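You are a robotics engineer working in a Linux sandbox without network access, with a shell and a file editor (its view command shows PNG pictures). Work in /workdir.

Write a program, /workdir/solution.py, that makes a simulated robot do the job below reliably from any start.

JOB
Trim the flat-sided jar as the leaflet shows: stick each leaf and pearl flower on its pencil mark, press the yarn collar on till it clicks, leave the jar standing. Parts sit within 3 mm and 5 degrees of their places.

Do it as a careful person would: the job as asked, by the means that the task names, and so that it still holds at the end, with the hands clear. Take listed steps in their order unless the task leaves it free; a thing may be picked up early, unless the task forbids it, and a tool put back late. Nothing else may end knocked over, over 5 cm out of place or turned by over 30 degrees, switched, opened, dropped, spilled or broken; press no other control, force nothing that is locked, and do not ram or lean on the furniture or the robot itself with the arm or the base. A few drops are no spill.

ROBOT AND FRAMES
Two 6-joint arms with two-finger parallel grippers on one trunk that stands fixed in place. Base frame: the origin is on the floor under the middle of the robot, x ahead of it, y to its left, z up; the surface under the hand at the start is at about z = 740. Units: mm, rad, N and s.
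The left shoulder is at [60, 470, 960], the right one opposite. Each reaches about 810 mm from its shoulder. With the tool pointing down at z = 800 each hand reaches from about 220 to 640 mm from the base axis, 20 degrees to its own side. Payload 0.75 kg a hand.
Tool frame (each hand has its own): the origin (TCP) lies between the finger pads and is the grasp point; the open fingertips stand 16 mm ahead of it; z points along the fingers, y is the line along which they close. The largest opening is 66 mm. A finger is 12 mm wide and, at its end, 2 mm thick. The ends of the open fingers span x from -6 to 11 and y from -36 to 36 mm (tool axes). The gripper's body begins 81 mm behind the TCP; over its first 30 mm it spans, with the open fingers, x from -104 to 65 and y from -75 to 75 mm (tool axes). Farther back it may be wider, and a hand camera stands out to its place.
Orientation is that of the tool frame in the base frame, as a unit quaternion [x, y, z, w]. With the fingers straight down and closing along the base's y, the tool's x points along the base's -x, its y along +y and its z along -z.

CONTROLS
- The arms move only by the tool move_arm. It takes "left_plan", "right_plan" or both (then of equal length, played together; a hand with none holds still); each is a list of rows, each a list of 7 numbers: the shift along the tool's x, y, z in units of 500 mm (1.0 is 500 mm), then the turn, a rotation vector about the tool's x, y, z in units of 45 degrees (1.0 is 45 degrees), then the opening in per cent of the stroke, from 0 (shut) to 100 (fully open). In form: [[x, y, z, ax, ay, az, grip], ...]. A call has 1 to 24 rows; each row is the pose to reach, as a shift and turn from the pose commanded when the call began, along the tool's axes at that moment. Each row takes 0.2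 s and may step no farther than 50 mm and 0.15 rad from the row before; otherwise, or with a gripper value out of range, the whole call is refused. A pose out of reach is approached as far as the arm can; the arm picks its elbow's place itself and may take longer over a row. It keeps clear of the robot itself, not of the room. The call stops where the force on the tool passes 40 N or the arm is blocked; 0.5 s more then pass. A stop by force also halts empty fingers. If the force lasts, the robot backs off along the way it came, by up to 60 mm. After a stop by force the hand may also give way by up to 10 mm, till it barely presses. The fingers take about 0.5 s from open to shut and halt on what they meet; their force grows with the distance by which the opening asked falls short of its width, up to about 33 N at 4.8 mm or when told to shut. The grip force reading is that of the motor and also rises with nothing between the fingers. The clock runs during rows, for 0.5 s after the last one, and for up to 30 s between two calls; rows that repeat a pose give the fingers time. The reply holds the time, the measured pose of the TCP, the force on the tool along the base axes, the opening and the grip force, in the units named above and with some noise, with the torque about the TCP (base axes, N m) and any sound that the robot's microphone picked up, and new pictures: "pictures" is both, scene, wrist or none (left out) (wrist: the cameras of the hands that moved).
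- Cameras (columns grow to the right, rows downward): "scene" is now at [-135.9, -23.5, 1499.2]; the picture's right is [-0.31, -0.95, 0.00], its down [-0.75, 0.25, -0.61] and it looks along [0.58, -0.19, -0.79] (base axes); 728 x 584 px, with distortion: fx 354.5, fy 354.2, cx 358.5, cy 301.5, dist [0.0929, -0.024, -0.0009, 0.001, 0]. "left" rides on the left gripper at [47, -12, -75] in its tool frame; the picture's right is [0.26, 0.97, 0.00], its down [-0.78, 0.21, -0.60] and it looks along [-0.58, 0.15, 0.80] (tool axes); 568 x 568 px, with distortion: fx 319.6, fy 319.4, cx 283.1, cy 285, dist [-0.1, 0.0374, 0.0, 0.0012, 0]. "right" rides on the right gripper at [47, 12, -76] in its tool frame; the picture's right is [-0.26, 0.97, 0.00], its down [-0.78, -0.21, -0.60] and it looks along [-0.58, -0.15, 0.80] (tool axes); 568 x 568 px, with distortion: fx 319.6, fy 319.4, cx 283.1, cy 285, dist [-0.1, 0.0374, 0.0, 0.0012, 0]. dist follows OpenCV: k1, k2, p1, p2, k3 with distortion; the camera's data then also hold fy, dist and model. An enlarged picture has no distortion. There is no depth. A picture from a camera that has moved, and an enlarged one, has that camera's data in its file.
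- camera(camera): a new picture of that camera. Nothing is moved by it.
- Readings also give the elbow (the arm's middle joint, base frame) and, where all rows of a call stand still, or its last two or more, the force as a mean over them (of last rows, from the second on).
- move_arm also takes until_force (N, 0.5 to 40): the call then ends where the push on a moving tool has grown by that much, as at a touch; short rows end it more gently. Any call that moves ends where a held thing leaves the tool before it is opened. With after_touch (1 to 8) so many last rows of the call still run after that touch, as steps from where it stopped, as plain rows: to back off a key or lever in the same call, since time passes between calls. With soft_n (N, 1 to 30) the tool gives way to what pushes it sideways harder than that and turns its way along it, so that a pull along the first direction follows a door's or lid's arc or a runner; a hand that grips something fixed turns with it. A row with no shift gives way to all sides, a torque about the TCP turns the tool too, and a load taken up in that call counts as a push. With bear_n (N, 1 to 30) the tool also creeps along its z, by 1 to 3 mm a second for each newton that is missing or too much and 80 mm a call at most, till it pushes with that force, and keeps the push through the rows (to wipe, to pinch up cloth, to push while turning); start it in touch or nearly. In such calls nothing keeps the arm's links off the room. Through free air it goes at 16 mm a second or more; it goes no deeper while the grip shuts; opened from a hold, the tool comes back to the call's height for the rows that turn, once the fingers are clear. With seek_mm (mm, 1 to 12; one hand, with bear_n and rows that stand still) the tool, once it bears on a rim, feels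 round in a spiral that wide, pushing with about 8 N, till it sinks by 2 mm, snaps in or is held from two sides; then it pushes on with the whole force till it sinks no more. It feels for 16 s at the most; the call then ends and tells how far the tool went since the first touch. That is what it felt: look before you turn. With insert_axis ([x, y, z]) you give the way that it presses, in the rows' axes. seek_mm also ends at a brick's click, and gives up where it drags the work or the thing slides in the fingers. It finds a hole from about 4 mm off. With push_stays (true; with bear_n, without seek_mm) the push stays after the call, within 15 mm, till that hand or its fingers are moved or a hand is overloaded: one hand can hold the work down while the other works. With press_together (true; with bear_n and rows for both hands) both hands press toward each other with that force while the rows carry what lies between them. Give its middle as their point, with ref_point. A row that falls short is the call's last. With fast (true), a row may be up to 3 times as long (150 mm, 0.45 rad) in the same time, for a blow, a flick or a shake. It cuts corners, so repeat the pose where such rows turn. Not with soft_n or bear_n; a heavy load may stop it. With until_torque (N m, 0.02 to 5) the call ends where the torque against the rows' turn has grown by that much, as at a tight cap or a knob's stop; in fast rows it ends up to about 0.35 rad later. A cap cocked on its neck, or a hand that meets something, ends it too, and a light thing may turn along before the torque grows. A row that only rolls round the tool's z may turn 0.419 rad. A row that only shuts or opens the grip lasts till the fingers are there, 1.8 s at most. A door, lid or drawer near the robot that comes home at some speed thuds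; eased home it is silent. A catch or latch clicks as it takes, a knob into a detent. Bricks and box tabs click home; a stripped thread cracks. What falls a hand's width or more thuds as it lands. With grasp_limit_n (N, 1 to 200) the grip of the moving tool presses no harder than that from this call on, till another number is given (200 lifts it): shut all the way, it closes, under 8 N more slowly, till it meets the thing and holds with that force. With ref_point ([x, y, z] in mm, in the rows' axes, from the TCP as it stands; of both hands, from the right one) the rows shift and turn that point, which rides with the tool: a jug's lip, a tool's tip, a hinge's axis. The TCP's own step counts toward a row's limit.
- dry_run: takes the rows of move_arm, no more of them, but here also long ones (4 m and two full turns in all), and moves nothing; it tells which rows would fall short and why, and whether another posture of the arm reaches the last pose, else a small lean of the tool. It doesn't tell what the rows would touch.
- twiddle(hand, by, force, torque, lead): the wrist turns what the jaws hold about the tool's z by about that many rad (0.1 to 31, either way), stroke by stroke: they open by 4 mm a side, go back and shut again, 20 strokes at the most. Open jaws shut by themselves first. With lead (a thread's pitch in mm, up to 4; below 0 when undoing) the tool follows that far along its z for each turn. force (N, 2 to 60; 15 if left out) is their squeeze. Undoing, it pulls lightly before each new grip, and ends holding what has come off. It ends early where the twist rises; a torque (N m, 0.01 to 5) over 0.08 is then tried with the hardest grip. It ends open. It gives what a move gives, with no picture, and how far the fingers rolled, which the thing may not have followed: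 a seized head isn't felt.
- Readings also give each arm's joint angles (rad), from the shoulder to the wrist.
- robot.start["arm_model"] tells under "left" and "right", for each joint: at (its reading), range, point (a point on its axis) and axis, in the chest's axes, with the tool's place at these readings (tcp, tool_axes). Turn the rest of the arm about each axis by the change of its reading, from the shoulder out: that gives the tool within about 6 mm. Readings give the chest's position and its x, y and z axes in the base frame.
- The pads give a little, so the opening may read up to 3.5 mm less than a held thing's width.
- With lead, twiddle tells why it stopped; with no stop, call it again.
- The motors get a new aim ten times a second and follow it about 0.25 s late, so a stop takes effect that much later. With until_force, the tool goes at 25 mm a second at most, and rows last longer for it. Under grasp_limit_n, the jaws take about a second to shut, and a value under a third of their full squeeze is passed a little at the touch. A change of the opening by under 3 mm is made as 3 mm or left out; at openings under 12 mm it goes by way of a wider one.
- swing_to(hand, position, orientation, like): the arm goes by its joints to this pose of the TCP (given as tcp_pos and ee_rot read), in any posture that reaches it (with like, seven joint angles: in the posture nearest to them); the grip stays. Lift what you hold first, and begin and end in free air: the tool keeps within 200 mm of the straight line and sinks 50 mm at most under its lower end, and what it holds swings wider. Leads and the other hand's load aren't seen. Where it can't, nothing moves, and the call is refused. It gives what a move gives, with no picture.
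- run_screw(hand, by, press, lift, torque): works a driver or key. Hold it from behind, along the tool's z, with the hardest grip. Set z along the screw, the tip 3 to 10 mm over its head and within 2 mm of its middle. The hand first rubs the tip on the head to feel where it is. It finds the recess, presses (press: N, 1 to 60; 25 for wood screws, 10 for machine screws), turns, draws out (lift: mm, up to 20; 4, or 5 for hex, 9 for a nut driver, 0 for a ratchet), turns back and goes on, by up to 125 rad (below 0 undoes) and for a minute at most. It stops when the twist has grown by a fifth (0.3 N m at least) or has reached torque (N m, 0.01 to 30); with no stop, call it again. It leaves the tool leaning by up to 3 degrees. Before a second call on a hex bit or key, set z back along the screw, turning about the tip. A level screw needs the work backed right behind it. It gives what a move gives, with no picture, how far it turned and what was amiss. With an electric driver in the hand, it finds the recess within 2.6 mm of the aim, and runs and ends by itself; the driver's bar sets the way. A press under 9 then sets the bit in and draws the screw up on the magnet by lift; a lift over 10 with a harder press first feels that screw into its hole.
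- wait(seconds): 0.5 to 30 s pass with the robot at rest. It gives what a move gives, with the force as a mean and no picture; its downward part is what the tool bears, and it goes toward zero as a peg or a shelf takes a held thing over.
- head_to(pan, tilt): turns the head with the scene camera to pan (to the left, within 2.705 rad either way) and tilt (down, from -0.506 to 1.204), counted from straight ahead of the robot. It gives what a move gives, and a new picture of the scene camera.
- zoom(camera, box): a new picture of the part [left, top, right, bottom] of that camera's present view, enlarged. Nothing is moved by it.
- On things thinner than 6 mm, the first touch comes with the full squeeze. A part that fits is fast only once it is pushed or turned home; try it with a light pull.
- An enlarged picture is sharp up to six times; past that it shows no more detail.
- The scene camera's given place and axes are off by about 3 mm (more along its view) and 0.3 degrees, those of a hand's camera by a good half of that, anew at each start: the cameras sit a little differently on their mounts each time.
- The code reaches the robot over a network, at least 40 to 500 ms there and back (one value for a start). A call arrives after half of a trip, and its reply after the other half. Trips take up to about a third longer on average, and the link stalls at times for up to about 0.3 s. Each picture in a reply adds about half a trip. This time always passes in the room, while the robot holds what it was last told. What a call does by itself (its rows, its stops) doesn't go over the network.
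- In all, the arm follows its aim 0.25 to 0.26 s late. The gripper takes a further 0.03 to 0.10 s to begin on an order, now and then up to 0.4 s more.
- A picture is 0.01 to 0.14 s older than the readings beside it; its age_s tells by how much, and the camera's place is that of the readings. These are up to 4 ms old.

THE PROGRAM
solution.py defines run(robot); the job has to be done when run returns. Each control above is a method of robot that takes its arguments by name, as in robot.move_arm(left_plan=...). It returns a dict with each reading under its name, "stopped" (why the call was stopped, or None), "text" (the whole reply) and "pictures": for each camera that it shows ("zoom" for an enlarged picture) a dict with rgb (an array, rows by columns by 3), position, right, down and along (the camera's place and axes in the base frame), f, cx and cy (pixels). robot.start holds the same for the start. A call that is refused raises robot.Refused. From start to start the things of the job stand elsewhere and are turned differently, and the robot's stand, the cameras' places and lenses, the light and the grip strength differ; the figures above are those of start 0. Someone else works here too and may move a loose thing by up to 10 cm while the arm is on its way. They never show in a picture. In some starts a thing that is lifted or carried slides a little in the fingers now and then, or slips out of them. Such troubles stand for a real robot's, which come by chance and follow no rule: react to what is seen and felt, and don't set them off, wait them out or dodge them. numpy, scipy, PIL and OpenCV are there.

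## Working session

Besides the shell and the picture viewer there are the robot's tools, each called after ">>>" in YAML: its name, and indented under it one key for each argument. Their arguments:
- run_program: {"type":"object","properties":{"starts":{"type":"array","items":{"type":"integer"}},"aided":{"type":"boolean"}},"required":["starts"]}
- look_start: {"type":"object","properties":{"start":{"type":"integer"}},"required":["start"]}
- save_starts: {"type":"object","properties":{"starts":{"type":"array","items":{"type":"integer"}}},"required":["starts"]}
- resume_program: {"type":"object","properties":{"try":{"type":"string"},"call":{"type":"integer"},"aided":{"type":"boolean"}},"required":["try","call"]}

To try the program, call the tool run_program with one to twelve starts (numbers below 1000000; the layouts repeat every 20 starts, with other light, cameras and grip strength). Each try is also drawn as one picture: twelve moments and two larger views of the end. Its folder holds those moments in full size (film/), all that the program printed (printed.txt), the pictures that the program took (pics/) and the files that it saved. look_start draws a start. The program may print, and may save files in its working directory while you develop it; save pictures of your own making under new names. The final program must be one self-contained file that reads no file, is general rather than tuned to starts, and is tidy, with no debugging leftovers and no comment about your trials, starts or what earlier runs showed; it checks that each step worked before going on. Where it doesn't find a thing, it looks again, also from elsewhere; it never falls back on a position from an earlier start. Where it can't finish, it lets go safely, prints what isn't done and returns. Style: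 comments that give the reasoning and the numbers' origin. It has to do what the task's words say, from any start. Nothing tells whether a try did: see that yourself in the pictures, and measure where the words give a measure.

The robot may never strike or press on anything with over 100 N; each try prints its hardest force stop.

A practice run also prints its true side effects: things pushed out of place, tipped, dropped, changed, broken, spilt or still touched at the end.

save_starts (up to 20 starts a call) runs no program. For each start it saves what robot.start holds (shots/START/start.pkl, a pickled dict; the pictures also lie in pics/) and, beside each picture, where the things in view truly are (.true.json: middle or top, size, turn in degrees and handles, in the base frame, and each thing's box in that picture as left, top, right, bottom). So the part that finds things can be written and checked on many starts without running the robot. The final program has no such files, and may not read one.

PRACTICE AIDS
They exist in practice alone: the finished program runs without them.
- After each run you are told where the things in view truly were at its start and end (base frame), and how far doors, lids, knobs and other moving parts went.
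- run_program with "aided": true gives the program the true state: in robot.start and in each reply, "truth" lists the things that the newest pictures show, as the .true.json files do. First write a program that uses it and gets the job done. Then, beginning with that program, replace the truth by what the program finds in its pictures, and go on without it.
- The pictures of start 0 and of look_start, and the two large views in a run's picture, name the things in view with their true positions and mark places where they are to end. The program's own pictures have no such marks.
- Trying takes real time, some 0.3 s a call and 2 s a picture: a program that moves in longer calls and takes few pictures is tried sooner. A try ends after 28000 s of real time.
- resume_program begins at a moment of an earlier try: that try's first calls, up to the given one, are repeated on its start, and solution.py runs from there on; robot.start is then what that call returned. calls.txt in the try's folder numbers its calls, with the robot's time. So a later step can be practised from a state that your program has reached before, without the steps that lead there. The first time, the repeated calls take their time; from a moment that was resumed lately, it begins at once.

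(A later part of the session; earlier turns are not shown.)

```bash
cd /workdir && sed -n 1,340p src/g_job.py
```

```text
JAR_WEIGHT = 4.0
OVER_PARTS, OVER_JAR = 832.0, 910.0
WIDTHS = {LEAF: 11.0, FLOWER: 15.5, COLLAR: 51.0}
GOOD_ENOUGH = [(2.6, 4.2), (2.0, 3.2), (2.2, 3.5), (2.4, 3.8), (2.5, 4.0)]
PRESSES = [(9, 2), (9, 2), (9, 2), (7, 8)]
SEAT = pose(rot_x(-90), (0, 121, -25))


class Job:
    def __init__(self, robot):
        self.robot, self.table = robot, Table()
        self.arms = self.left, self.right = Arm(robot, 'left'), Arm(robot, 'right')
        self.face_known = self.collar_on = self.finished = False
        self.doubted, self.troubles, self.pattern = set(), [], None

    @property
    def jar(self):
        return self.table.jar

    @property
    def over(self):
        return OVER_JAR if self.jar is None or is_upright(self.jar.T) else OVER_PARTS

    def alone(self, arm):
        """The arms work in turn, the other one out of the way."""
        (self.left if arm is self.right else self.right).park()
        return arm

    def survey(self, pan):
        for arm in self.arms:
            arm.park()
        for arm in self.arms:
            if arm.mount is arm.given_mount:
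                arm.find_mount()
        scene, table = Scene(self.robot, pan), self.table
        table.lay_out(scene.whole, scene.find_boards(), scene.find_leaflet())
        shape = self.jar.shape if self.jar else Jar()
        J, self.face_known = scene.find_jar(shape, self.jar and self.jar.T)
        table.jar = Thing(shape, J, (6, 6, 0.3, 0.04))
        left = [part for k, part in enumerate(PARTS) if k not in shape.stuck]
        scene.find_loose(table, {COLLAR: int(not self.collar_on), LEAF: left.count(LEAF), FLOWER: left.count(FLOWER)})
        table.posts = table.posts or [(POSTS[thing.shape], pose(rot_z(heading(thing.T)), [*thing.middle[:2], TABLE + 30]))
                                      for thing in table.things if thing.shape in PARTS]
        dbg('SURVEY', self.robot.n, J[:3, 3], heading(J), self.face_known, [(t.shape.kind, t.T[:3, 3].round().tolist()) for t in self.table.things])

    # ---- the jar

    def jar_views(self, arm):
        """Poses in the arm's reach from which its camera sees the jar, the marked side first."""
        jar = self.jar
        middle = apply(jar.T, jar.shape.middle)
        if is_upright(jar.T):
            face = wrap(np.degrees(np.arctan2(-jar.T[1, 2], -jar.T[0, 2])) - arm.outward(middle))
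            near = np.clip(face, -90, 90)
            views = [(240, 40, near, 0), (240, 35, near * 0.4, 0), (230, 22, near * 0.7, 55), (230, 22, near * 0.7, -55),
                     (240, 30, 0, 0), (260, 45, 0, 0), (240, 30, -near * 0.4, 0)]
        else:
            views = [(250, 20, 0, 0), (210, 25, 0, 55), (210, 25, 0, -55), (180, 10, 0, 0), (230, 35, 40, 0), (230, 35, -40, 0)]
        return [V for V in (arm.view(middle, *view) for view in views) if arm.posture(V) is not None]

    def watch_jar(self, arm, T, always=True):
        """Looks at the jar from as many sides as it takes for the tool to come to T within about 1.5 mm."""
        jar, seen, missed = self.jar, 0, 0
        for V in self.jar_views(arm):
            if (seen or not always) and arm.doubt(jar, T) < 1.7:
                return
            self.alone(arm).travel(V, self.over)
            fit = arm.see(jar)
            if fit is None and not self.face_known:
                jar.put(flipped(jar.T), jar.rest.spread)
                fit = arm.see(jar)
                self.face_known = fit is not None
                if fit is None:
                    jar.put(flipped(jar.T), jar.rest.spread)
            seen, missed = seen + (fit is not None), missed + (fit is None)
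            self.face_known |= fit is not None and fit.face_shown
            if missed > seen + 1:
                break
        dbg('  watched', seen, missed, arm.doubt(jar, T))
        if not seen or arm.doubt(jar, T) > 3.5:
            raise Trouble('the jar is not where it was')

    def take_jar(self, arm, grip):
        jar = self.jar
        self.watch_jar(arm, jar.T @ grip, always=False)
        self.alone(arm).jaws(64)
        arm.travel(backed(jar.T @ grip), self.over + 20)
        before = jar.T
        if arm.see(jar) is None or norm(gap(before, jar.T)[:3]) > 6:
            raise Trouble('the jar is not where it was')
        if arm.settle(jar.T @ grip) > 5:
            raise Trouble("the hand does not get to the jar's neck")
        held = inv(arm.tool) @ jar.T
        held[1, 3] -= apply(held, NECK)[1]
        arm.jaws(0)
        arm.held = (jar, held)
        self.check_grip(arm)
        return inv(held)

    def check_grip(self, arm):
        """The pads give, so the opening reads up to 3.5 mm under the width of what is held."""
        thing, held = arm.held
        if not -4.5 < arm.opening - width(thing.shape, held) < 3.5:
            dbg('  LOST', arm.opening, self.robot.n)
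            raise Trouble(f'the {arm.name} hand has not got what it should hold')

    def leave_jar(self, arm, J):
        self.check_grip(arm)
        arm.jaws(60)
        arm.held = None
        self.jar.put(J, (4, 4, 0.3, 0.06))
        arm.move(backed(arm.tool), step=12)

    def carry_jar(self, to, angle):
        """Takes the standing jar to a place and turns it, or as much of that as one arm can do in one grip."""
        J = self.jar.T
        between_arms = choose_meeting(self.table, self.arms, J) if is_upright(J) else (to + apply(J, NECK)) / 2
        hops = [(to, angle), (to, angle / 2), (to, 0), (between_arms, 0)]
        for (to, angle), arm in [(hop, arm) for hop in hops for arm in self.arms[::-1]]:
            plan = norm(apply(J, NECK)[:2] - to[:2]) + abs(angle) > 5 and carrying(arm, J, to, angle)
            if plan:
                break
        else:
            raise Trouble('no arm can carry the jar from where it stands')
        dbg('CARRY', self.robot.n, arm.name, to, plan[1])
        grip = self.take_jar(arm, plan[0])
        path = gliding(self.jar.T, to, plan[1] - np.degrees(gap(J, self.jar.T)[5]) * (angle != 0))
        swept = np.array([apply(T, FOOT if is_upright(J) else BED) for T in path])
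        lift = 10 if self.table.off_boards(swept).min() > 5 else 30
        if is_upright(J) and self.table.off_things(swept).min() < 5:
            lift = 58
        arm.move(raised(path[0], lift) @ grip, step=8, load=JAR_WEIGHT)
        self.check_grip(arm)
        arm.follow(arm.solve([raised(T, lift) @ grip for T in path[1:]], arm.q), JAR_WEIGHT)
        dbg('  carried', gap(raised(path[-1], lift) @ grip, arm.tool) * [1, 1, 1, 57, 57, 57])
        self.check_grip(arm)
        arm.move(path[-1] @ grip, step=5)
        dbg('  down', gap(path[-1] @ grip, arm.tool) * [1, 1, 1, 57, 57, 57], arm.force)
        self.leave_jar(arm, path[-1])

    def carry_to_bed(self):
        J, bed = self.jar.T, choose_bed(self.table, self.arms)
        goal = rising(bed)[-1] if is_upright(J) else bed @ shift(0, 0, -25) @ pose(rot_y(-upper_side(J))) @ shift(0, 0, 25)
        self.carry_jar(apply(goal, NECK), np.degrees(gap(J, goal)[5]))

    def tip_jar(self):
        """Lays the standing jar on its back, or stands the lying one up, with the edge of its foot on the table."""
        down = is_upright(self.jar.T)
        for arm in self.arms[::-1]:
            grip = tipping(arm, on_its_back(self.jar.T) if down else self.jar.T)
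            if grip is not None:
                break
        else:
            return self.carry_to_bed()
        dbg('TIP', self.robot.n, down, arm.name)
        grip = self.take_jar(arm, grip)
        path = rising(on_its_back(self.jar.T))[::-1] if down else rising(self.jar.T)
        arm.follow(arm.solve([raised(T, 2) @ grip for T in path[:-1]], arm.q), JAR_WEIGHT / 2)
        self.check_grip(arm)
        arm.move(path[-1] @ grip, step=4)
        dbg('  down', gap(path[-1] @ grip, arm.tool) * [1, 1, 1, 57, 57, 57], arm.force)
        self.leave_jar(arm, path[-1])

    def lay_jar(self):
        """Gets the jar on its back where both arms reach its marks."""
        for _ in range(7):
            if self.jar.T[2, 2] > 0.9:
                if beyond_reach(self.arms, self.jar.T) < 4:
                    return
                self.carry_to_bed()
            elif is_upright(self.jar.T):
                arm = self.right if self.jar.T[1, 3] < 120 else self.left
                self.watch_jar(arm, self.jar.T @ neck_grip(30), always=not self.face_known)
                J = on_its_back(self.jar.T)
                bed = apply(J, BED)
                fits = (beyond_reach(self.arms, J) < -5 and self.table.room(bed).min() > 3
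                        and self.table.within(bed[BED[:, 1] < 100]).min() > 0 and tipping(self.right, J, [70]) is not None)
                self.tip_jar() if fits else self.carry_to_bed()
            else:
                self.tip_jar()
        raise Trouble('the jar could not be laid down')

    def stand_jar(self):
        """Gets the jar standing, and sees that its trim is still on."""
        for _ in range(4):
            if not is_upright(self.jar.T):
                self.tip_jar()
        if not is_upright(self.jar.T):
            raise Trouble('the jar could not be stood up')
        self.check_trim()

    def hand_over_jar(self):
        """Gets the standing jar to where the left arm reaches it from straight above."""
        for _ in range(4):
            if norm((apply(self.jar.T, NECK) - self.left.points[1])[:2]) < 582:
                return
            self.carry_jar(choose_meeting(self.table, self.arms, self.jar.T), 0)
        raise Trouble('the jar could not be brought to the left arm')

    # ---- loose things

    def loose(self, shape, place):
        """The loose thing of this shape that is nearest to its place. The hands look for what the head can't see."""
        table = self.table
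        spots = sorted(table.places(130) + [0, 0, TABLE + 15], key=lambda spot: norm(spot - self.jar.middle))
        spots, table.hints = table.hints[-4:] + spots, []
        while not any(thing.shape is shape for thing in table.things):
            if not spots:
                table.disproved.clear()
                raise Trouble('a part is not to be seen')
            spot = spots.pop(0)
            arm = self.left if spot[1] > 0 else self.right
            views = [V for V in (arm.view(spot, 270, lean) for lean in (-2, 10, 25))
                     if arm.postures([V]) is not None and table.clears(V, None)]
            if views:
                self.alone(arm).travel(views[0], OVER_JAR)
                picture = arm.look_at(spot, 115)
                for fallen in (False, True):
                    find_loose(picture, spot[:2], 115, table, {shape: 1}, fallen, sure=0.72)
        return min((thing for thing in table.things if thing.shape is shape), key=lambda thing: norm(gap(thing.T, place)[:2]))

    def others(self, part):
        """The poses of the parts that could be taken for this one."""
        return [T for _, T in self.table.others(part)]

    def shows_face(self, shape, T, pictures):
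        """Whether the side of a part that the pictures show, the first most squarely, is its face. Pearls mottle a flower
        by 0.06 to 0.2, its glued side is plain to 0.01. A leaf's face has the glitter that was seen on a leaf on its
        post: that correlates by 0.5 to 1, the glued side by 0.3 at most."""
        dbg('   face?', [(facing(p, T), mottling(p, T) if shape is FLOWER else self.pattern is None or alike(self.pattern, glitter(p, T))) for p in pictures])
        if shape is FLOWER:
            return mottling(pictures[0], T) > 0.03
        square = pictures[:1] + [picture for picture in pictures[1:] if facing(picture, T) > 0.6]
        return self.pattern is None or any(alike(self.pattern, glitter(picture, T)) > 0.45 for picture in square)

    def size_up(self, arm, part):
        """Looks at a part till three lines of sight agree on it: the share of its edges that fit, its pose and the pictures."""
        shape, middle = part.shape, part.middle
        guesses = [shape.posed(R, middle) for R in attitudes(shape, 12)]
        sights, best = [], (0, 0, part.T, [])
        for looks, V in enumerate(close_views(arm, self.table, part), 1):
            self.alone(arm).travel(V, self.over)
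            picture = arm.look_at(middle, shape.radius + 26)
            found = [(score, apply(T, shape.middle)) for score, T in search(picture, shape, guesses, 24)
                     if score > 0.3 and all(norm(gap(T, other)[:2]) > 7 for other in self.others(part))]
            dbg('  look', self.robot.n, found[:2])
            for _, point in found[:1]:
                for group in [*combinations(sights, 1), *combinations(sights, 2)]:
                    centre, miss = crossing([*group, (picture, point)], middle)
                    pictures = [other for other, _ in group] + [picture]
                    if miss < 2.6 + shape.cell:
                        share, T = fit_freely(pictures, shape, centre)
                        dbg('   fit', len(pictures), apply(T, shape.middle), T[:3, 2], f'{miss:.1f} {share:.2f}')
                        best = max(best, (share + 0.25 * len(group), share, T, pictures), key=lambda option: option[0])
                sights.append((picture, point))
            if (len(best[3]) == 3 and best[1] > 0.85) or looks - len(sights) == 3:
                break
        return best[1:]

    def examine(self, arm, part):
        """Finds how a part lies, whichever way that is. If it is well off the place that the looks were aimed at, they are
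        taken again."""
        shape, middle, table = part.shape, part.middle, self.table
        share, part.T, pictures = self.size_up(arm, part)
        if norm(part.middle - middle) > (12 if share < 0.85 else 25):
            share, part.T, pictures = self.size_up(arm, part)
        if share < 0.65:
            table.disproved.append(middle)
            raise Trouble('a part is not where it was')
        T = part.T
        pictures.sort(key=lambda picture: -abs(facing(picture, T)))
        if (T[2, 2] if shape is COLLAR else facing(pictures[0], T)) < 0:
            T = shape.turned_over(T)
        if shape is not COLLAR and not self.shows_face(shape, T, pictures):
            T = shape.turned_over(T)
        part.put(T, (3, 3, 2, 1.0 if shape is FLOWER else 0.1))
        self.note_post(part)
        before = table.boards
        table.boards = [Fit(pictures, BOARD, B, [5, 5, 0.1, 1e-3, 1e-3, 0.005], (2, 1, 0.5, 0.3)).T for B in table.boards]
        dbg(' EXAMINED', self.robot.n, arm.name, shape.kind, part.middle, T[:3, 2], f'{heading(T):.0f} {share:.2f} {len(pictures)}', sum(gap(a, b)[:2] for a, b in zip(before, table.boards)))

    def hover_over(self, arm, part, T):
        """Hovers over the grip T on an examined part, and gives that grip as it should be by the look from there.
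        Where a board or the jar hides the part from there, the fingers have to tell."""
        arm.travel(hovering(T), self.over + 40)
        picture = arm.look_at(part.middle, part.shape.radius + 12)
        fit = Fit([picture], part.shape, part.T, [2, 2, 1.2, 0.02, 0.02, 0.02], (6, 4, 2.5, 1.5, 1, 0.7))
        moved = apply(fit.T, part.shape.middle) - part.middle
        dbg('  over', self.robot.n, moved, fit.share)
        if fit.share > 0.7 and norm(moved) < 6:
            part.T = shift(*moved) @ part.T
            return shift(*moved) @ T
        ray = np.linspace(part.middle, picture.T[:3, 3], 20)[2:]
        if min(self.table.above_ground(ray).min(), self.table.off_bodies(ray, part).min()) > 6 and fit.share < 0.5:
            self.table.failed_grips.append(T)
            raise Trouble('a part is not where it was')
        return T

    def take_part(self, arm, part, T, opening):
        """Grips a part that the hand hovers over and has just seen, with the tool at T."""
        arm.jaws(opening)
        self.distrust_neighbours(T, opening)
        reached, blocked = arm.approach(T, within=1.3)
        held = inv(reached) @ part.T
        held[1, 3] -= apply(held, part.shape.middle)[1]
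        if not blocked:
            arm.jaws(0, 200 if part.shape is COLLAR else 12)
            dbg('  took', self.robot.n, arm.opening, width(part.shape, held), held[:3, 3], arm.force)
        if blocked or not -4.5 < arm.opening - width(part.shape, held) < 3.5:
            arm.jaws(opening)
            self.table.failed_grips.append(T)
            raise Trouble('the fingers came down on something' if blocked else 'the fingers did not close on the part alone')
        arm.held = (part, held)

    def put_down(self, arm, T):
        part, held = arm.held
        arm.travel(hovering(T), self.over + 40)
        arm.approach(T, within=2.5)
        dbg('  put', self.robot.n, arm.opening, arm.force)
        arm.jaws(arm.opening + 16)
        arm.held = None
        part.put(T @ held, (5, 5, 3, 0.1))
        arm.move(hovering(T), step=10)

    def nudge(self, arm, part, start, end):
        dbg(' NUDGE', self.robot.n, arm.name, start[:3, 3], end[:3, 3], self.table.finger_room(start, part, 0))
        self.table.failed_grips.append(start)
        arm.jaws(0)
        arm.travel(hovering(start), self.over + 40)
        _, blocked = arm.approach(start, within=1.3)
        if not blocked:
            arm.move(end, step=4)
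            part.put(shift(*gap(start, end)[:3] / 2) @ part.T, (10, 10, 3, 0.5))
        arm.move(raised(arm.tool, 30), step=10)
        arm.jaws(66)

    def set_right(self, part, place):
        """Gets a part to lie flat and face up where its arm can take it to its place. The other arm helps if it is nearer."""
        owner, table = self.arms[part.shape is FLOWER], self.table
        for _ in range(7):
```

```bash
cd /workdir && sed -n 341,700p src/g_job.py; cat src/dev.py src/x6.py src/x13.py
```

```text
            far = {arm: norm((part.middle - arm.points[1])[:2]) for arm in self.arms}
            for arm in sorted((arm for arm in self.arms if far[arm] < 780), key=lambda arm: max(far[arm], 590) - (arm is owner)):
                self.examine(arm, part)
                if arm is owner and part.T[2, 2] > 0.999:
                    direct = choose_grip(arm, table, part, part.T, place, WIDTHS[part.shape] + 14)
                    if direct and (direct[0] > 2 or norm(gap(part.T, place)[:3]) < 7):
                        return
                T, spot, opening = choose_regrip(arm, owner, table, part) or (None, None, None)
                stroke = (T is None or table.finger_room(T, part, opening) < 0) and choose_nudge(arm, table, part)
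                if stroke:
                    self.nudge(arm, part, *stroke)
                    break
                if T is not None:
                    dbg(' REGRIP', self.robot.n, arm.name, 'lean %.0f to %.0f' % tuple(np.degrees(np.arcsin([T[2, 0], spot[2, 0]]))), spot[:3, 3], round(opening), 'room', table.finger_room(T, part, opening))
                    table.failed_grips.append(T)
                    arm.jaws(opening)
                    self.take_part(arm, part, self.hover_over(arm, part, T), opening)
                    self.put_down(arm, spot)
                    break
            else:
                raise Trouble('no hand can get at a part')
        raise Trouble('a part will not lie face up')

    def grip_for(self, arm, part, place):
        found = choose_grip(arm, self.table, part, part.T, place, WIDTHS[part.shape] + 14)
        if found is None:
            raise Trouble(f'the {arm.name} arm cannot reach a part or its place')
        return found[1:]

    # ---- leaves and flowers

    def look_round(self, arm, part):
        """A slanted look, which with the one from above gives the part's height. Glitter may glare from one side."""
        for side in (0, 45, -45):
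            V = arm.view(part.T[:3, 3], 175, 30, side)
            if arm.posture(V) is not None:
                self.alone(arm).travel(V, self.over)
                if arm.see(part, others=self.others(part)):
                    return self.note_post(part)
        raise Trouble('a part is not where it was')

    def note_post(self, part):
        """The hand's camera tells better than the head's where the post under a part is."""
        for _, T in self.table.posts:
            if norm(gap(T, part.T)[:2]) < 14 and abs(gap(T, part.T)[2]) < 6 and abs(part.T[2, 2]) > 0.999:
                T[:2, 3] = part.T[:2, 3]

    def look_with(self, arm, points):
        """A picture of the held part and the points. It tells anew how the part sits in the fingers."""
        self.check_grip(arm)
        part, held = arm.held
        picture = arm.look_at(np.vstack([apply(arm.tool @ held, part.shape.cloud), points]), 6)
        if part.shape is not FLOWER:
            slack = 0.05 if part.shape is COLLAR else 0.003
            fit = recognise(picture, part.shape, arm.tool @ held, np.array([1, 1, 0.4, slack, slack, 0.06]), 6)
            slid = gap(arm.tool @ held, fit.T) if fit and fit.share > 0.95 else np.zeros(6)
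            dbg('  in hand', self.robot.n, fit and (slid * [1, 1, 1, 57, 57, 57], round(fit.share, 2)))
            if norm(slid[:3]) > 2.6 or (part.shape is LEAF and abs(slid[5]) > 0.085):
                arm.held = (part, inv(arm.tool) @ fit.T)
        picture.hide(apply(arm.tool @ arm.held[1], part.shape.cloud * 1.15))
        return picture

    def set_part(self, arm, k, grip, aside):
        """Carries the held part to mark k, lets it go there and hovers over it."""
        jar, part = self.jar, arm.held[0]
        for _ in range(2):
            before = jar.T
            arm.travel(hovering(jar.T @ MARKS[k] @ grip), OVER_PARTS)
            if arm.see(jar, self.look_with(arm, apply(jar.T @ MARKS[k], ring(34, 0)))) is None:
                raise Trouble('the jar is not where it was')
            if norm(gap(before, jar.T)[:3]) < 8:
                break
        held = arm.held[1]
        T = jar.T @ MARKS[k] @ grip
        lies = T @ held
        miss = gap(lies, jar.T @ MARKS[k] @ shift(*aside, 0))
        T = shift(*miss[:2], 0.4 + max(miss[2], -0.5)) @ about(T, lies[:3, 3], turn([0, 0, miss[5]]))
        arm.approach(T, within=0.9)
        self.check_grip(arm)
        dbg('  set', self.robot.n, arm.force)
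        arm.jaws(WIDTHS[part.shape] + 4.5)
        arm.held = None
        part.put(jar.T @ MARKS[k], (3, 3, 0.3, 0.15))
        self.distrust_neighbours(T, WIDTHS[part.shape] + 4.5)
        self.rise(arm, T)

    def rise(self, arm, T):
        arm.follow(arm.solve([raised(T, 4), raised(T, 12), raised(T, 28), hovering(T)], arm.q))

    def check_part(self, arm, part, k):
        """Where the part lies in the frame of mark k, from one picture of both it and the jar."""
        jar = self.jar
        jar.put(pose(jar.T[:3, :3], [*jar.T[:2, 3], TABLE + 50]), (3, 3, 0.3, 0.03))
        picture = arm.look_at(apply(jar.T @ MARKS[k], ring(42, 0)), 0)
        if arm.see(part, picture, self.others(part)) is None:
            raise Trouble('a part is not where it was put')
        picture.hide(apply(part.T, part.shape.cloud * 1.2))
        if arm.see(jar, picture) is None:
            raise Trouble('the jar is not where it was')
        off = inv(jar.T @ MARKS[k]) @ part.T
        dbg(' OFF', k, off[:3, 3], heading(off))
        return off

    def stick(self, k):
        shape, arm = PARTS[k], self.arms[PARTS[k] is FLOWER]
        self.lay_jar()
        jar, part = self.jar, self.loose(shape, self.jar.T @ MARKS[k])
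        dbg('STICK', k, self.robot.n, arm.reply['clock'])
        self.watch_jar(arm, jar.T @ MARKS[k] @ top_grip(0), always=False)
        if self.troubles:
            self.set_right(part, jar.T @ MARKS[k])
        else:
            self.look_round(arm, part)
        P, grip = self.grip_for(arm, part, jar.T @ MARKS[k])
        arm.travel(hovering(P @ grip), OVER_PARTS)
        rest, picture = part.rest, arm.look_at(part.middle, shape.radius + 12)
        if arm.see(part, picture, self.others(part)) is None or part.rest is not rest:
            self.table.failed_grips.append(P @ grip)
            raise Trouble('a part is not where it was')
        if shape is LEAF and self.pattern is None:
            self.pattern = glitter(picture, part.T)
        level = LEVELS[abs(LEVELS - part.T[2, 3]).argmin()]
        dbg('  level', part.T[2, 3])
        rest.prior[2, 3], rest.spread[2] = level + shape.middle[2], 0.4
        arm.locate(part)
        self.note_post(part)
        part.T = part.T @ pose(rot_z(shape.period * round(wrap(heading(P) - heading(part.T)) / shape.period)))
        off = inv(jar.T @ MARKS[k]) @ part.T
        if norm(off[:2, 3]) < 6:
            off = self.check_part(arm, part, k)
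        for tries, (far, turned) in enumerate(GOOD_ENOUGH, 1):
            if norm(off[:2, 3]) < far and abs(wrap(heading(off), shape.period)) < turned:
                break
            if tries == len(GOOD_ENOUGH):
                raise Trouble('a part will not lie on its mark')
            fetched = part.T[2, 3] < TABLE + 40
            self.take_part(arm, part, part.T @ grip, WIDTHS[shape] + (14 if fetched else 4.5))
            self.set_part(arm, k, grip, -arm.habit * [fetched, 1])
            off = self.check_part(arm, part, k)
            arm.habit += 0.45 * np.clip(off[:2, 3], -2.5, 2.5) * [fetched, 1]
        self.press_part(arm, part, k, grip)

    def distrust_neighbours(self, T, opening):
        """A finger that goes between two leaves can shear the stuck one off, so that one is to be pressed again."""
        points = apply(inv(self.jar.T) @ T, fingers(opening))
        self.doubted |= {k for k, there in self.jar.shape.stuck.items() if PARTS[k].distance(there, points).min() < 6}
        dbg('  doubted', [(k, round(PARTS[k].distance(there, points).min(), 1)) for k, there in self.jar.shape.stuck.items()][-3:])

    def unstick(self, k):
        self.doubted.discard(k)
        self.table.things.append(Thing(PARTS[k], self.jar.T @ self.jar.shape.stuck.pop(k), (3, 3, 0.3, 0.15)))

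    def press_part(self, arm, part, k, grip):
        top = part.T @ shift(0, 0, part.shape.cloud[:, 2].max()) @ grip
        arm.jaws(0)
        presses = []
        for force, ramp in PRESSES:
            arm.approach(raised(top, 0.3), within=1.3)
            presses.append(arm.push(force, ramp))
        dbg('  pressed', self.robot.n, [(pressed, gap(top, T)[:3]) for pressed, T in presses])
        self.rise(arm, top)
        off = self.check_part(arm, part, k)
        if not any(pressed > 5 and abs(gap(top, T)[2]) < 3.5 for pressed, T in presses):
            raise Trouble('a part was not pressed on')
        if norm(off[:2, 3]) > 2.9 or abs(wrap(heading(off), part.shape.period)) > 4.8:
            raise Trouble('a part slid from its mark when it was pressed')
        self.jar.shape.stuck[k] = MARKS[k] @ off
        self.table.things.remove(part)

    def check_trim(self):
        """With the jar standing, a part that did not stick has fallen off."""
        jar, missing = self.jar, None
        for arm in self.arms[::-1]:
            for V in self.jar_views(arm)[:3]:
                self.alone(arm).travel(V, OVER_JAR)
                picture = arm.look_at(apply(jar.T, jar.shape.cloud), 20)
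                fit = arm.see(jar, picture)
                if fit is None:
                    raise Trouble('the jar is not where it was')
                if not fit.face_shown:
                    continue
                fits = {k: Fit([picture], PARTS[k], jar.T @ jar.shape.stuck[k], [1, 1, 1, 0.02, 0.02, 0.02], (3, 2, 1, 0.7))
                        for k in missing or jar.shape.stuck}
                dbg('  trim', self.robot.n, [(k, round(f.share, 2), round(f.pearls, 2)) for k, f in fits.items()])
                missing = [k for k, fit in fits.items() if not fit.good]
                if not missing:
                    return
        for k in missing or ():
            del jar.shape.stuck[k]
        if missing:
            raise Trouble('a part has come off the jar')

    # ---- the collar

    def bring_collar(self, arm, collar):
        """Slips the collar over the neck and presses it down while it is still held."""
        jar = self.jar
        P, grip = self.grip_for(arm, collar, jar.T @ SEAT)
        arm.jaws(66)
        collar.T = P
        self.take_part(arm, collar, self.hover_over(arm, collar, P @ grip), 66)
        for _ in range(3):
            arm.travel(hovering(jar.T @ SEAT @ grip, COLLAR), OVER_JAR + 10)
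            if arm.see(jar, self.look_with(arm, apply(jar.T, jar.shape.cloud))) is None:
                raise Trouble('the jar is not where it was')
            T = jar.T @ SEAT @ grip
            T = shift(*gap(T @ arm.held[1], jar.T @ SEAT)[:3]) @ T
            arm.approach(raised(T, 20), within=1.0)
            self.check_grip(arm)
            arm.move(raised(T, 1), step=4)
            dbg('  on neck', gap(T, arm.tool)[:3], arm.force, arm.heard)
            if gap(T, arm.tool)[2] < 8:
                break
            arm.move(raised(T, 30), step=8)
        else:
            raise Trouble('the collar will not go over the neck')
        self.push_till_click(arm, (12, 18, 24, 29))
        arm.jaws(66)
        arm.held = None
        arm.move(raised(T, 40), step=8)

    def push_till_click(self, arm, forces):
        for force in forces:
            if not self.collar_on:
                pressed, T = arm.push(force, ramp=2)
                dbg('  push', force, pressed, T[:3, 3], arm.heard)
                self.collar_on = 'snap' in arm.heard or 'click' in arm.heard
        if self.collar_on:
            self.jar.shape.neck = WIDTHS[COLLAR]

    def press_collar(self):
        self.stand_jar()
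        self.hand_over_jar()
        arm, jar, table = self.left, self.jar, self.table
        dbg('COLLAR', self.robot.n, arm.reply['clock'])
        self.watch_jar(arm, jar.T @ neck_grip(0, 90))
        seat = jar.T @ SEAT
        if not any(thing.shape is COLLAR for thing in table.things) and not table.ruled_out(seat[:3, 3]):
            table.things.append(Thing(COLLAR, raised(seat, 5), (3, 3, 5, 0.1)))
        collar = self.loose(COLLAR, seat)
        self.set_right(collar, seat)
        arm.heard = ''
        if norm(gap(collar.T, seat)[:3]) > 7:
            self.bring_collar(arm, collar)
        if not self.collar_on:
            collar.T = jar.T @ SEAT
            T = collar.T @ self.grip_for(arm, collar, collar.T)[1]
            arm.travel(raised(T, 40), OVER_JAR + 10)
            arm.jaws(45)
            arm.approach(raised(T, 14), within=1.5)
            self.push_till_click(arm, (20, 26, 31))
            arm.move(raised(T, 40), step=10)
        table.things.remove(collar)
        if not self.collar_on:
            raise Trouble('the collar did not click')

    # ---- the whole

    def let_go(self, arm):
        """Sets down what the hand may still hold, opens it and draws it back."""
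        thing, held = arm.held or (None, None)
        if thing and thing.shape in WIDTHS and arm.opening > 2:
            arm.move(raised(arm.tool, max(0, self.over - arm.tool[2, 3])))
            spots = (choose_spot(arm, arm, self.table, thing, held, lean) for lean in (np.degrees(np.arcsin(arm.tool[2, 0])), 0))
            spot = next((spot for spot in spots if spot is not None), None)
            if spot is None:
                raise Trouble('there is no room to put a part down')
            self.put_down(arm, spot)
        elif thing and arm.opening > 20:
            taken = thing.T @ inv(held)
            if norm(gap(taken, arm.tool)[:3]) > 8:
                arm.move(raised(arm.tool, 15))
                arm.move(raised(taken, arm.tool[2, 3] - taken[2, 3] if is_upright(arm.tool @ held) else 15))
                arm.move(taken, step=5)
            arm.jaws(60)
        arm.held = None
        if arm.grip == 0 and arm.opening > 1.5:
            arm.jaws(arm.opening + 10)
        if not arm.parked and arm.tool[2, 3] < self.over:
            T = backed(arm.tool)
            arm.move(T if arm.posture(T) is not None else raised(arm.tool, 30), step=12)

    def left_to_do(self):
        names = ['leaf'] * 3 + ['flower'] * 4
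        return ([f'{name} {k + 1}' for k, name in enumerate(names) if self.jar is None or k not in self.jar.shape.stuck]
                + ['the collar'] * (not self.collar_on) + ['leaving the jar standing'] * (not self.finished))

    def next_step(self):
        doubted = self.doubted & set(self.jar.shape.stuck)
        if doubted and not any(thing.shape in PARTS and thing.T[2, 3] > TABLE + 45 for thing in self.table.things):
            self.unstick(min(doubted))
        bare = [k for k in range(7) if k not in self.jar.shape.stuck]
        if bare:
            self.stick(bare[0])
        elif not self.collar_on:
            self.press_collar()
        else:
            self.stand_jar()
            self.finished = True
        self.table.disproved.clear()
        self.table.failed_grips.clear()

    def work(self):
        """Does the next step till none is left. After any trouble the hands are cleared and all is looked for anew."""
        troubles, fresh = self.troubles, False
        for _ in range(45):
            if not self.left_to_do() or troubles.count(self.left_to_do()) == 9:
                break
            try:
                if not fresh:
                    for arm in self.arms:
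                        self.let_go(arm)
                    self.survey(pan=(0, 0.15, -0.15)[len(troubles) % 3])
                    fresh = True
                self.next_step()
            except Exception as trouble:
                dbg(type(trouble) is Trouble or __import__('traceback').format_exc())
                print('Looking again:', trouble)
                dbg('TROUBLE', self.robot.n, trouble)
                troubles.append(self.left_to_do())
                fresh = False
        for arm in self.arms:
            for clear in (lambda: self.let_go(arm), arm.park):
                try:
                    clear()
                except Exception as trouble:
                    print('While clearing the hands:', trouble)
        print('Not done: ' + ', '.join(self.left_to_do()) if self.left_to_do() else 'The jar is trimmed.')
        dbg('END', self.robot.n, self.left.reply['clock'], np.degrees(self.left.offsets), np.degrees(self.right.offsets))


import builtins, pickle
np.set_printoptions(precision=2, suppress=True, linewidth=200)
_f = open('dbg.txt', 'w')
def dbg(*a, **k): builtins.print(*a, **k, file=_f, flush=True)
def truth(r, name): return [t for t in r['truth'] if name in t['name']]
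def show(a, t=''):
    T = a.tool; r = a.reply
    dbg(t, r['clock'], T[:3, 3], np.degrees(rotvec(T[:3, :3] @ DOWN.T)), 'F', a.force, 'M', r[a.name+'_ft_torque'], 'g', a.opening, r[a.name + '_grip_force'], 'c-q', np.round((a.aim - a.q) * 1000, 1), r['stopped'] or '', [l for l in r['text'].split('\n') if 'ound' in l or 'click' in l])
def szoom(robot, P, w=50):
    s = Picture(robot.start['pictures']['scene']) if 'scene' in robot.start['pictures'] else SCENE
    m = s.project(np.array(P, float))
    return robot.zoom(camera='scene', box=[int(m[0] - w), int(m[1] - w * .8), int(m[0] + w), int(m[1] + w * .8)])
class Rec:
    """records every reply; replays the first n of an earlier record"""
    def __init__(s, robot, replay=None, n=0):
        s.robot = robot; s.Refused = getattr(robot, 'Refused', RuntimeError); s.old = []
        s.out = open('rec.pkl', 'wb'); s.n = 0
        if replay:
            f = open(replay + '/rec.pkl', 'rb')
            try:
                while len(s.old) <= n: s.old.append(pickle.load(f))
            except EOFError: pass
            first = s.old.pop(0); s.start = unpack(first[2]); pickle.dump(first, s.out)
        else:
            s.start = robot.start; pickle.dump(('start', {}, pack(s.start)), s.out)
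    def __getattr__(s, name):
        def call(**k):
            s.n += 1
            if s.old:
                item = s.old.pop(0)
                if item[0] != name: raise RuntimeError(f'replay diverged at {s.n}: {item[0]} vs {name}')
                pickle.dump(item, s.out); s.out.flush()
                if item[2] is None: raise s.Refused('replayed')
                return unpack(item[2])
            try: r = getattr(s.robot, name)(**k)
            except s.Refused as e:
                dbg('REFUSED', name, e); pickle.dump((name, k, None), s.out); raise
            pickle.dump((name, k, pack(r)), s.out); s.out.flush()
            return r
        return call
def pack(r):
    r = dict(r); r['pictures'] = {c: dict(p, rgb=cv2.imencode('.png', np.asarray(p['rgb']))[1]) for c, p in (r.get('pictures') or {}).items()}; return r
def unpack(r):
    r = dict(r); r['pictures'] = {c: dict(p, rgb=cv2.imdecode(p['rgb'], 1)) for c, p in r['pictures'].items()}; return r
def records(path):
    f = open(path + '/rec.pkl', 'rb')
    try:
        while True: yield pickle.load(f)
    except EOFError: pass
def run(robot):
    Job(Rec(robot)).work()
def run(robot):
    rng = np.random.default_rng(int(abs(robot.start['left_tcp_pos'][0]) * 10) + SEED)
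    dropped = {'collar'}
    PRESSES[:] = PRESSES[2:]
    def drop(job, arm, key, goal):
        if key in dropped or arm.tool[2, 3] > TABLE + 58: return
        dropped.add(key)
        a = arm.tool
        for _ in range(50):
            f = rng.uniform(0, 0.15) if rng.random() < 0.35 else rng.uniform(0, 0.95)
            p = a[:3, 3] + (goal - a[:3, 3]) * f; p[2] = rng.uniform(850, 875) + 50 * (key == 'collar')
            T = pose(rot_z(rng.uniform(0, 360)) @ rot_y(rng.uniform(-70, -10) if key != 'collar' else rng.uniform(-50, 20)) @ DOWN, p)
            if arm.postures([T]) is not None and job.table.clears(T, None): break
        arm.travel(T, p[2] + 15)
        arm.jaws(66)
        dbg('INJECT', job.robot.n, key, p)
        raise Trouble('injected')
    set_part, look_with, examine = Job.set_part, Job.look_with, Job.examine
    def my_set(job, arm, k, grip, aside):
        try: drop(job, arm, k, (job.jar.T @ MARKS[k])[:3, 3])
        except Trouble:
            arm.held = None; raise
        set_part(job, arm, k, grip, aside)
    take_part = Job.take_part
    def my_take(job, arm, part, T, opening):
        take_part(job, arm, part, T, opening)
        if part.shape is COLLAR and part.T[2, 2] > .999:
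            try: drop(job, arm, 'collar', job.jar.middle)
            except Trouble:
                arm.held = None; raise
    def my_examine(job, arm, part):
        try: examine(job, arm, part)
        finally:
            r = job.robot.camera(camera=arm.name) if 'truth' in robot.start else {}
            for t in r.get('truth', []):
                if norm(np.array(t.get('centre', [0, 0, 0])) - part.middle) < 25 and 'board' not in t['name']:
                    dbg(' TRUE', {k: v for k, v in t.items() if k not in ('box', 'size', 'handles')})
    Job.set_part, Job.take_part, Job.examine = my_set, my_take, my_examine
    Job(Rec(robot)).work()
SEED = 0
```

```bash
cd /workdir && ls runs | tail -14; cat ev.sh lg.sh; for r in runs/069*; do echo $r; grep -c TROUBLE $r/dbg.txt; done; grep -n "TROUBLE\|INJECT" runs/069*102*/dbg.txt | cut -c1-150 | tail -20
```

```text
067_start151
067_start152
067_start153
067_start154
067_start156
067_start157
067_start159
068_start136
069_start100
069_start101
069_start102
069_start103
069_start105
069_start108
#!/bin/bash
# ev.sh RUN FROM [N]: recovery events
W=135 ./lg.sh $1 $2 5000 | grep "EXAM\|REGRIP\|TROUB\|took\|put \|NUDGE\| over\|INJECT\|SURVEY\|NOT F\|Error" | grep -v "injected" | sed -E 's/^SURVEY ([0-9]+) [^(]*/SURVEY \1 /' | head -${3:-40}
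#!/bin/bash
# lg.sh RUNGLOB [FROM TO] : compact log; without range only the main events
f=$(ls -d runs/$1* | tail -1)/dbg.txt
c() { sed -E 's/np\.(float64|False_|True_)//g; s/array//g; s/face 0.00 //; s/pearls 1.00//; s/swell [-0-9.]+//; s/([0-9]\.[0-9])[0-9]+/\1/g; s/  */ /g; s/\[ /[/g; s/ \]/]/g; s/\[(-?[0-9]+\.?[0-9]? ){5}-?[0-9]+\.?[0-9]?\] \[/[/' | cut -c1-${W:-150}; }
if [ -z "$2" ]; then grep -E 'TROUBLE|OFF|SURVEY|CARRY|TIP|COLLAR|END|LOST|NOT F|push|seated|trim' $f | c | sed -E 's/^SURVEY ([0-9]+ \[[^]]*\] [-0-9.]+).*/SURVEY \1/' | tr '\n' '|' ; echo
else awk -v a=$2 -v b=$3 '{ if (match($0,/(see [0-9]|took|set|hand|pressed|TROUBLE|SURVEY|STICK [0-9]|CARRY|TIP|COLLAR|collar|trim) [0-9]+ /)) { s=substr($0,RSTART,RLENGTH); n=split(s,p," "); cur=p[n] } if (cur>=a && cur<=b) print }' $f | c; fi
runs/069_start100
17
runs/069_start101
15
runs/069_start102
16
runs/069_start103
7
runs/069_start105
14
runs/069_start108
17
132:TROUBLE 118 injected
329:INJECT 220 2 [383.2   26.35 850.14]
331:TROUBLE 220 injected
467:INJECT 308 3 [ 405.45 -132.12  869.24]
469:TROUBLE 308 injected
507:TROUBLE 333 a part is not where it was
850:INJECT 448 4 [433.74 -88.7  850.33]
852:TROUBLE 448 injected
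941:INJECT 504 5 [ 485.63 -274.56  869.96]
943:TROUBLE 504 injected
1038:TROUBLE 571 the left arm fell short: out of reach
1065:TROUBLE 600 the left arm fell short: out of reach
1163:TROUBLE 636 a part is not where it was
1183:TROUBLE 660 a part is not where it was
1215:TROUBLE 694 a part is not where it was
1240:TROUBLE 722 a part is not where it was
1253:TROUBLE 741 the left arm fell short: out of reach
1280:TROUBLE 770 a part is not where it was
1552:INJECT 850 6 [ 402.08 -100.62  857.81]
1554:TROUBLE 850 injected
```

```bash
cd /workdir && sed -n 1005,1068p runs/069_start102/dbg.txt | cut -c1-170; cat pr.py; python3 pr.py 069_start102 568 571 | cut -c1-600
```

```text
     option [-0.23  0.33  0.91] 0.9 0.68 0.83
     option [-0.25  0.36  0.9 ] 1.1 0.69 0.83
     option [ 0.08  0.02 -1.  ] 1.8 0.70 0.83
   fit 2 [ 430.85 -238.29  760.8 ] [-0. -0.  1.] 1.8 0.72
     option [-0. -0. -1.] 1.6 0.67 1.00
     option [-0.   -0.13 -0.99] 1.9 0.67 1.00
     option [0.12 0.03 0.99] 0.3 0.66 1.00
     option [ 0.23 -0.02  0.97] 1.3 0.67 1.00
   fit 3 [ 428.71 -237.99  760.8 ] [-0. -0. -1.] 2.0 0.92
   face? [(np.float64(0.9991371337653766), np.float64(0.23052990034876097)), (np.float64(0.7768651796938664), np.float64(0.19590681373529734)), (np.float64(0.587112634731
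 EXAMINED 545 right 2 [ 428.71 -237.99  760.8 ] [0. 0. 1.] -6 0.92 3 [0. 0.]
  see 2 547 miss [  1.26   0.34  -1.    -0.     0.   -39.54] sd [3.11 3.12 2.08] chi 1 share 1.00 face 0.00 swell -0.02 pearls 0.12
  level 758.0615913363987
  doubted [(1, np.float64(183.4)), (3, np.float64(155.7)), (4, np.float64(176.9))]
   approach [1.65 0.9  0.8 ] [ 0.37 -0.41  0.04] [ 3.1 -3.8 -4.1  2.3 -6.4  2.4] [2.1 0.7 1.1]
   approach [0.44 0.88 0.27] [ 0.06 -0.14 -0.15] [ 3.2 -4.9 -0.4  2.3 -8.9  2.9] [ 0.6 -0.4  3.8]
  took 551 14.3 15.201665046695418 [ 4.52  0.   16.76] [-0.9 -1.   5.8]
  see 0 554 miss [ 1.17  1.87  0.34 -0.01  0.01  0.03] sd [0.97 0.84 0.75] chi 9 share 1.00 face 0.99 swell -0.09 pearls 1.00
   approach [ 0.43  0.6  -0.46] [ 0.42 -0.27  0.08] [  2.8  -5.5   1.2   2.3 -10.    1.4] [1.4 1.1 1.4]
  set 555 [1.4 1.1 1.4]
  doubted [(1, np.float64(28.7)), (3, np.float64(13.2)), (4, np.float64(18.7))]
  see 2 558 miss [-1.39  1.35 -0.35  0.   -0.   -0.85] sd [3.14 3.11 0.73] chi 0 share 1.00 face 0.00 swell -0.06 pearls 0.09
  see 0 558 miss [-0.22 -0.08  0.61  0.02  0.01  0.05] sd [3.16 3.11 0.76] chi 0 share 1.00 face 0.99 swell -0.13 pearls 1.00
 OFF 5 [ 1.85 -0.09 -0.02] -0.899079634021744
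   approach [ 0.4   0.05 -0.34] [ 0.25 -0.06 -0.13] [  2.7  -6.8   3.1   2.3 -10.6   1.9] [1.1 1.  1.7]
   approach [-0.2   0.64 -0.42] [ 0.37 -0.12  0.25] [  3.   -7.4   3.8   2.3 -10.7   1.2] [0.5 1.4 1.6]
  pressed 565 [(np.float64(15.4), array([ 1.55, -0.12, -0.23])), (np.float64(13.5), array([ 0.7 ,  0.45, -0.52]))]
  see 2 567 miss [ 0.13  0.11 -0.31  0.   -0.    0.19] sd [0.83 0.75 0.73] chi 0 share 1.00 face 0.00 swell -0.06 pearls 0.09
  see 0 567 miss [ 0.14  0.2   0.77  0.02  0.   -0.09] sd [3.15 3.11 0.76] chi 1 share 1.00 face 0.99 swell -0.13 pearls 1.00
 OFF 5 [ 1.82 -0.08 -0.05] -0.7335001486833718
STICK 6 567 1371.8
  look 570 []
True
TROUBLE 571 the left arm fell short: out of reach
  jar? [406.8  -60.15 789.68] [(np.float64(0.94), np.float64(0.95), np.True_), (np.float64(0.94), np.float64(0.0), np.False_)]
  loose? False 0 [339.26 278.31 766.14] 0.74 1.00 1.00
  loose? True 2 [723.42 204.1  746.97] 0.23 0.70 1.00
  loose? True 2 [376.35   4.95 794.58] 0.35 0.71 0.00
  loose? True 2 [ 647.13 -127.97  745.95] 0.32 0.75 0.00
  loose? True 2 [375.97   2.91 796.77] 0.34 0.67 0.00
  loose? True 2 [265.8  439.07 747.61] 0.44 0.67 1.00
  loose? True 2 [220.07 278.13 748.05] 0.29 0.76 1.00
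  loose? True 2 [219.74 282.17 748.07] 0.27 0.71 1.00
  loose? True 2 [376.26   5.   794.87] 0.36 0.71 0.00
SURVEY 585 [404.7  -61.39 790.  ] 42.90274764526069 True [(0, [339.0, 278.0, 766.0])]
  loose? False 2 [391.51 -17.99 792.8 ] 0.42 1.00 0.08
  loose? False 2 [384.97 -57.7  792.8 ] 0.42 1.00 0.06
  loose? False 2 [369.72 -43.47 792.8 ] 0.40 0.90 0.07
  loose? True 0 [359.39 -42.14 816.12] 0.44 0.76 1.00
  loose? True 0 [419.28 -25.84 765.65] 0.44 0.73 1.00
  loose? True 2 [384.58 -54.04 797.12] 0.46 1.00 0.01
  loose? True 2 [369.61 -40.2  797.1 ] 0.44 0.85 0.01
  loose? True 2 [385.79 -19.67 798.07] 0.32 0.70 1.00
  loose? True 2 [357.81  37.29 748.08] 0.28 0.69 0.00
  loose? True 2 [187.78 171.34 747.61] 0.42 0.75 1.00
STICK 6 591 1378.0
  see 0 594 miss [ 5.22  2.68  0.5  -0.07  0.11 -0.01] sd [6.08 6.07 0.82] chi 1 share 0.94 face 0.95 swell -0.21 pearls 1.00
  look 597 []
  look 599 []
True
TROUBLE 600 the left arm fell short: out of reach
  jar? [405.43 -60.15 791.14] [(np.float64(0.93), np.float64(0.95), np.True_), (np.float64(0.94), np.float64(0.0), np.False_)]
  loose? False 0 [338.96 278.22 766.15] 0.74 1.00 1.00
  loose? True 2 [ 646.66 -137.37  747.47] 0.40 0.84 1.00
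# pr.py RUN from to : readings of the moves
from off import *
d,a,b=sys.argv[1],int(sys.argv[2]),int(sys.argv[3])
for i,(n,k,r) in enumerate(records(glob.glob(f'runs/{d}*')[0])):
    if a<=i<=b and n=='move_arm':
        h='left' if 'left_plan' in k else 'right'; R=Rotation.from_quat(r[h+'_ee_rot']).as_matrix()
        print(i,len(k[h+'_plan']),r['clock'],r[h+'_tcp_pos'],'z',R[:,2].round(3),'F',r[h+'_ft_force'],'M',r[h+'_ft_torque'],r[h+'_grip_width'],r.get('heard') or '')
    if i>b: break
568 21 1378.0 [291.9, -473.8, 999.2] z [-0.02 -0.02 -1.  ] F [3.3, 0.1, 0.8] M [0.04, -0.12, 0.01] 0.0 
569 9 1380.6 [239.1, 273.9, 849.2] z [-0.12  0.2  -0.97] F [-2.2, 2.1, -0.1] M [0.12, 0.12, 0.03] 0.0 
571 8 1383.5 [187.1, 328.8, 853.4] z [ 0.29 -0.32 -0.9 ] F [1.1, -2.9, -0.4] M [0.09, 0.05, 0.0] 0.0 
```

```bash
cd /workdir && ./ev.sh 069_start100 0 70 | cut -c1-130
```

```text
SURVEY 16 (0, [468.0, 184.0, 766.0]), (1, [328.0, 129.0, 766.0]), (1, [394.0, 127.0, 766.0]), (1, [459.
 took 64 8.2 10.8 [3.1 -0. 16.9] [-0.7 -0.6 0.4]
INJECT 66 0 [314.4 62.4 864.3]
SURVEY 71 (0, [468.0, 184.0, 766.0]), (1, [303.0, 56.0, 740.0]), (1, [394.0, 126.0, 766.0]), (1, [460.0,
 EXAMINED 84 left 1 [306.0 59.6 741.8] [0. 0. 1.] 158 1.1 3 [-0.8 3.2]
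 NUDGE 84 left [327.9 52.2 757.5] [297.9 52.2 757.5] 1.5
 EXAMINED 99 left 1 [283.6 60.6 741.8] [0. 0. 1.] 158 1.1 3 [-1.3 1.8]
 NUDGE 99 left [258.2 56.7 757.5] [288.2 56.7 757.5] 3.0
 EXAMINED 114 left 1 [289.7 64.6 741.8] [0. 0. 1.] 175 1.1 3 [-0.0 0.1]
 REGRIP 114 left lean 0 to 0 [312.6 174.1 774.5] 36 room -2.0
 over 117 [0.9 0.2 -0.2] 0.6
 took 121 25.0 27.8 [5.2 0.0 16.1] [-0.8 3. 5.]
 put 123 24.0 [0.2 -0.4 1.8]
 EXAMINED 135 left 1 [311.9 176.4 759.8] [0. 0. 1.] 49 1.0 3 [1.0 -0.0]
 took 141 8.5 10.8 [3.1 -0.0 16.1] [-1.9 3.6 4.9]
 EXAMINED 166 left 1 [391.5 131.8 771.8] [-0. -0. 1.] 87 1.0 3 [-0.0 -0.8]
 took 171 9.0 10.8 [3.7 -0. 17.1] [0. 0.4 1.6]
INJECT 174 1 [384.9 113.8 870.7]
SURVEY 180 (0, [467.0, 186.0, 766.0]), (1, [355.0, 121.0, 766.0]), (1, [458.0, 127.0, 766.0]), (2, [410.
 EXAMINED 191 left 1 [362.4 123.3 759.8] [0. -0. -1.] 48 1.0 3 [0.0 0.1]
 REGRIP 191 left lean 30 to -66 [375.0 202.1 777.7] 19 room 4
 over 195 [0.5 -1.3 -0.3] 1.0
 took 199 8.8 10.8 [1.1 0. 13.3] [0.2 -0.6 5.]
 put 202 8.8 [-2.4 2. 2.9]
 EXAMINED 214 left 1 [372.0 204.5 759.8] [-0. 0. 1.] 104 1.1 3 [0.0 0.1]
 took 221 8.8 10.8 [4.8 -0.0 17.0] [2.2 0. 3.8]
 took 231 9.0 10.8 [4.3 -0.0 16.2] [1.4 -2. 9.7]
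 EXAMINED 255 left 1 [295.3 -39.6 791.8] [-0. -0. 1.] 138 1.1 3 [0. 0.]
 EXAMINED 275 left 1 [456.4 128.2 771.8] [-0. 0. 1.] 87 1.0 3 [3.3 0.5]
 took 281 9.0 10.8 [3.8 0. 17.7] [-0.1 -0.6 5.2]
INJECT 284 2 [451.6 118.1 859.6]
SURVEY 289 (0, [468.0, 186.0, 766.0]), (1, [419.0, 110.0, 766.0]), (2, [411.0, -333.0, 766.0]), (2, [499
 EXAMINED 297 left 1 [425.8 114.4 759.8] [-0. -0. -1.] 16 1.0 3 [0.1 1.8]
 REGRIP 297 left lean 30 to -66 [399.0 202.1 777.7] 19 room 4
 over 300 [1.4 -2.4 -0.1] 1.0
 took 304 9.0 10.8 [0.3 0.0 13.7] [-0.4 2.1 3.]
 put 306 9.0 [-1.2 1.1 3.3]
 EXAMINED 318 left 1 [402.7 200.6 759.8] [0. 0. 1.] 29 1.1 3 [-0.0 -0.5]
 took 324 8.5 10.8 [3.4 0.0 17.4] [-0.1 1.2 1.2]
 EXAMINED 348 left 1 [309.9 -28.3 791.8] [-0. -0. 1.] 115 1.1 3 [0. 0.]
 EXAMINED 369 right 2 [408.6 -326.3 772.8] [-0. -0. 1.] 2 0.9 3 [-0.4 2.7]
 took 376 14.2 15.2 [4.2 0. 17.1] [-1.3 -0.3 2.7]
INJECT 378 3 [325.7 -110.0 859.4]
SURVEY 385 (0, [468.0, 186.0, 766.0]), (2, [424.0, -408.0, 766.0]), (2, [485.0, -320.0, 766.0]), (2, [49
 EXAMINED 394 right 2 [415.5 -181.6 742.8] [-0. -0. 1.] 13 1.0 3 [0. 0.]
 took 399 14.2 15.2 [3.0 0.0 16.9] [-1.6 -1.6 9.6]
 EXAMINED 423 right 2 [481.8 -313.1 772.8] [-0. 0. 1.] -10 1.0 3 [-0.6 3.6]
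 took 429 14.2 15.2 [3.3 0.0 16.1] [-0.3 -0.4 4.9]
INJECT 431 4 [385.0 -137.6 872.8]
SURVEY 438 (0, [468.0, 187.0, 766.0]), (2, [424.0, -407.0, 766.0]), (2, [498.0, -393.0, 766.0]), (2, [38
 EXAMINED 449 right 2 [384.8 -135.1 742.8] [-0. -0. 1.] -2 0.9 3 [0. 0.]
 took 454 14.2 15.2 [3.1 -0. 16.1] [-0.2 -0.9 3.7]
 EXAMINED 475 right 2 [421.8 -400.2 772.8] [-0. 0. 1.] -4 1.0 3 [0. 0.]
 took 481 14.2 15.2 [4.8 0.0 16.8] [-0.4 0.4 0.9]
INJECT 483 5 [335.4 -141.1 863.7]
SURVEY 497 (0, [468.0, 186.0, 766.0]), (2, [498.0, -394.0, 766.0]), (2, [700.0, -230.0, 748.0])]
 EXAMINED 505 right 2 [496.0 -386.5 772.8] [-0. -0. 1.] -4 0.9 3 [0. 0.]
 took 511 14.2 15.2 [3.8 -0. 16.3] [-0.3 0. 3.2]
TROUBLE 539 a part is not where it was
SURVEY 552 (0, [468.0, 186.0, 766.0])]
 EXAMINED 566 right 2 [326.4 -128.7 742.8] [-0. 0. 1.] -21 1.0 3 [0. 0.]
 took 572 14.2 15.2 [1.5 -0.0 17.7] [-0.3 -1.3 5.3]
INJECT 575 6 [332.6 -125.3 866.7]
SURVEY 588 (0, [468.0, 187.0, 766.0])]
 EXAMINED 599 right 2 [339.1 -124.3 742.8] [-0. 0. 1.] -7 1.0 3 [0. 0.]
 took 605 14.2 15.2 [0.6 -0. 17.8] [0.2 -0.7 4.2]
TROUBLE 646 a part has come off the jar
SURVEY 659 (0, [468.0, 186.0, 766.0])]
TROUBLE 701 a part is not where it was
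SURVEY 708 (0, [468.0, 186.0, 766.0]), (1, [417.0, -160.0, 740.0])]
```

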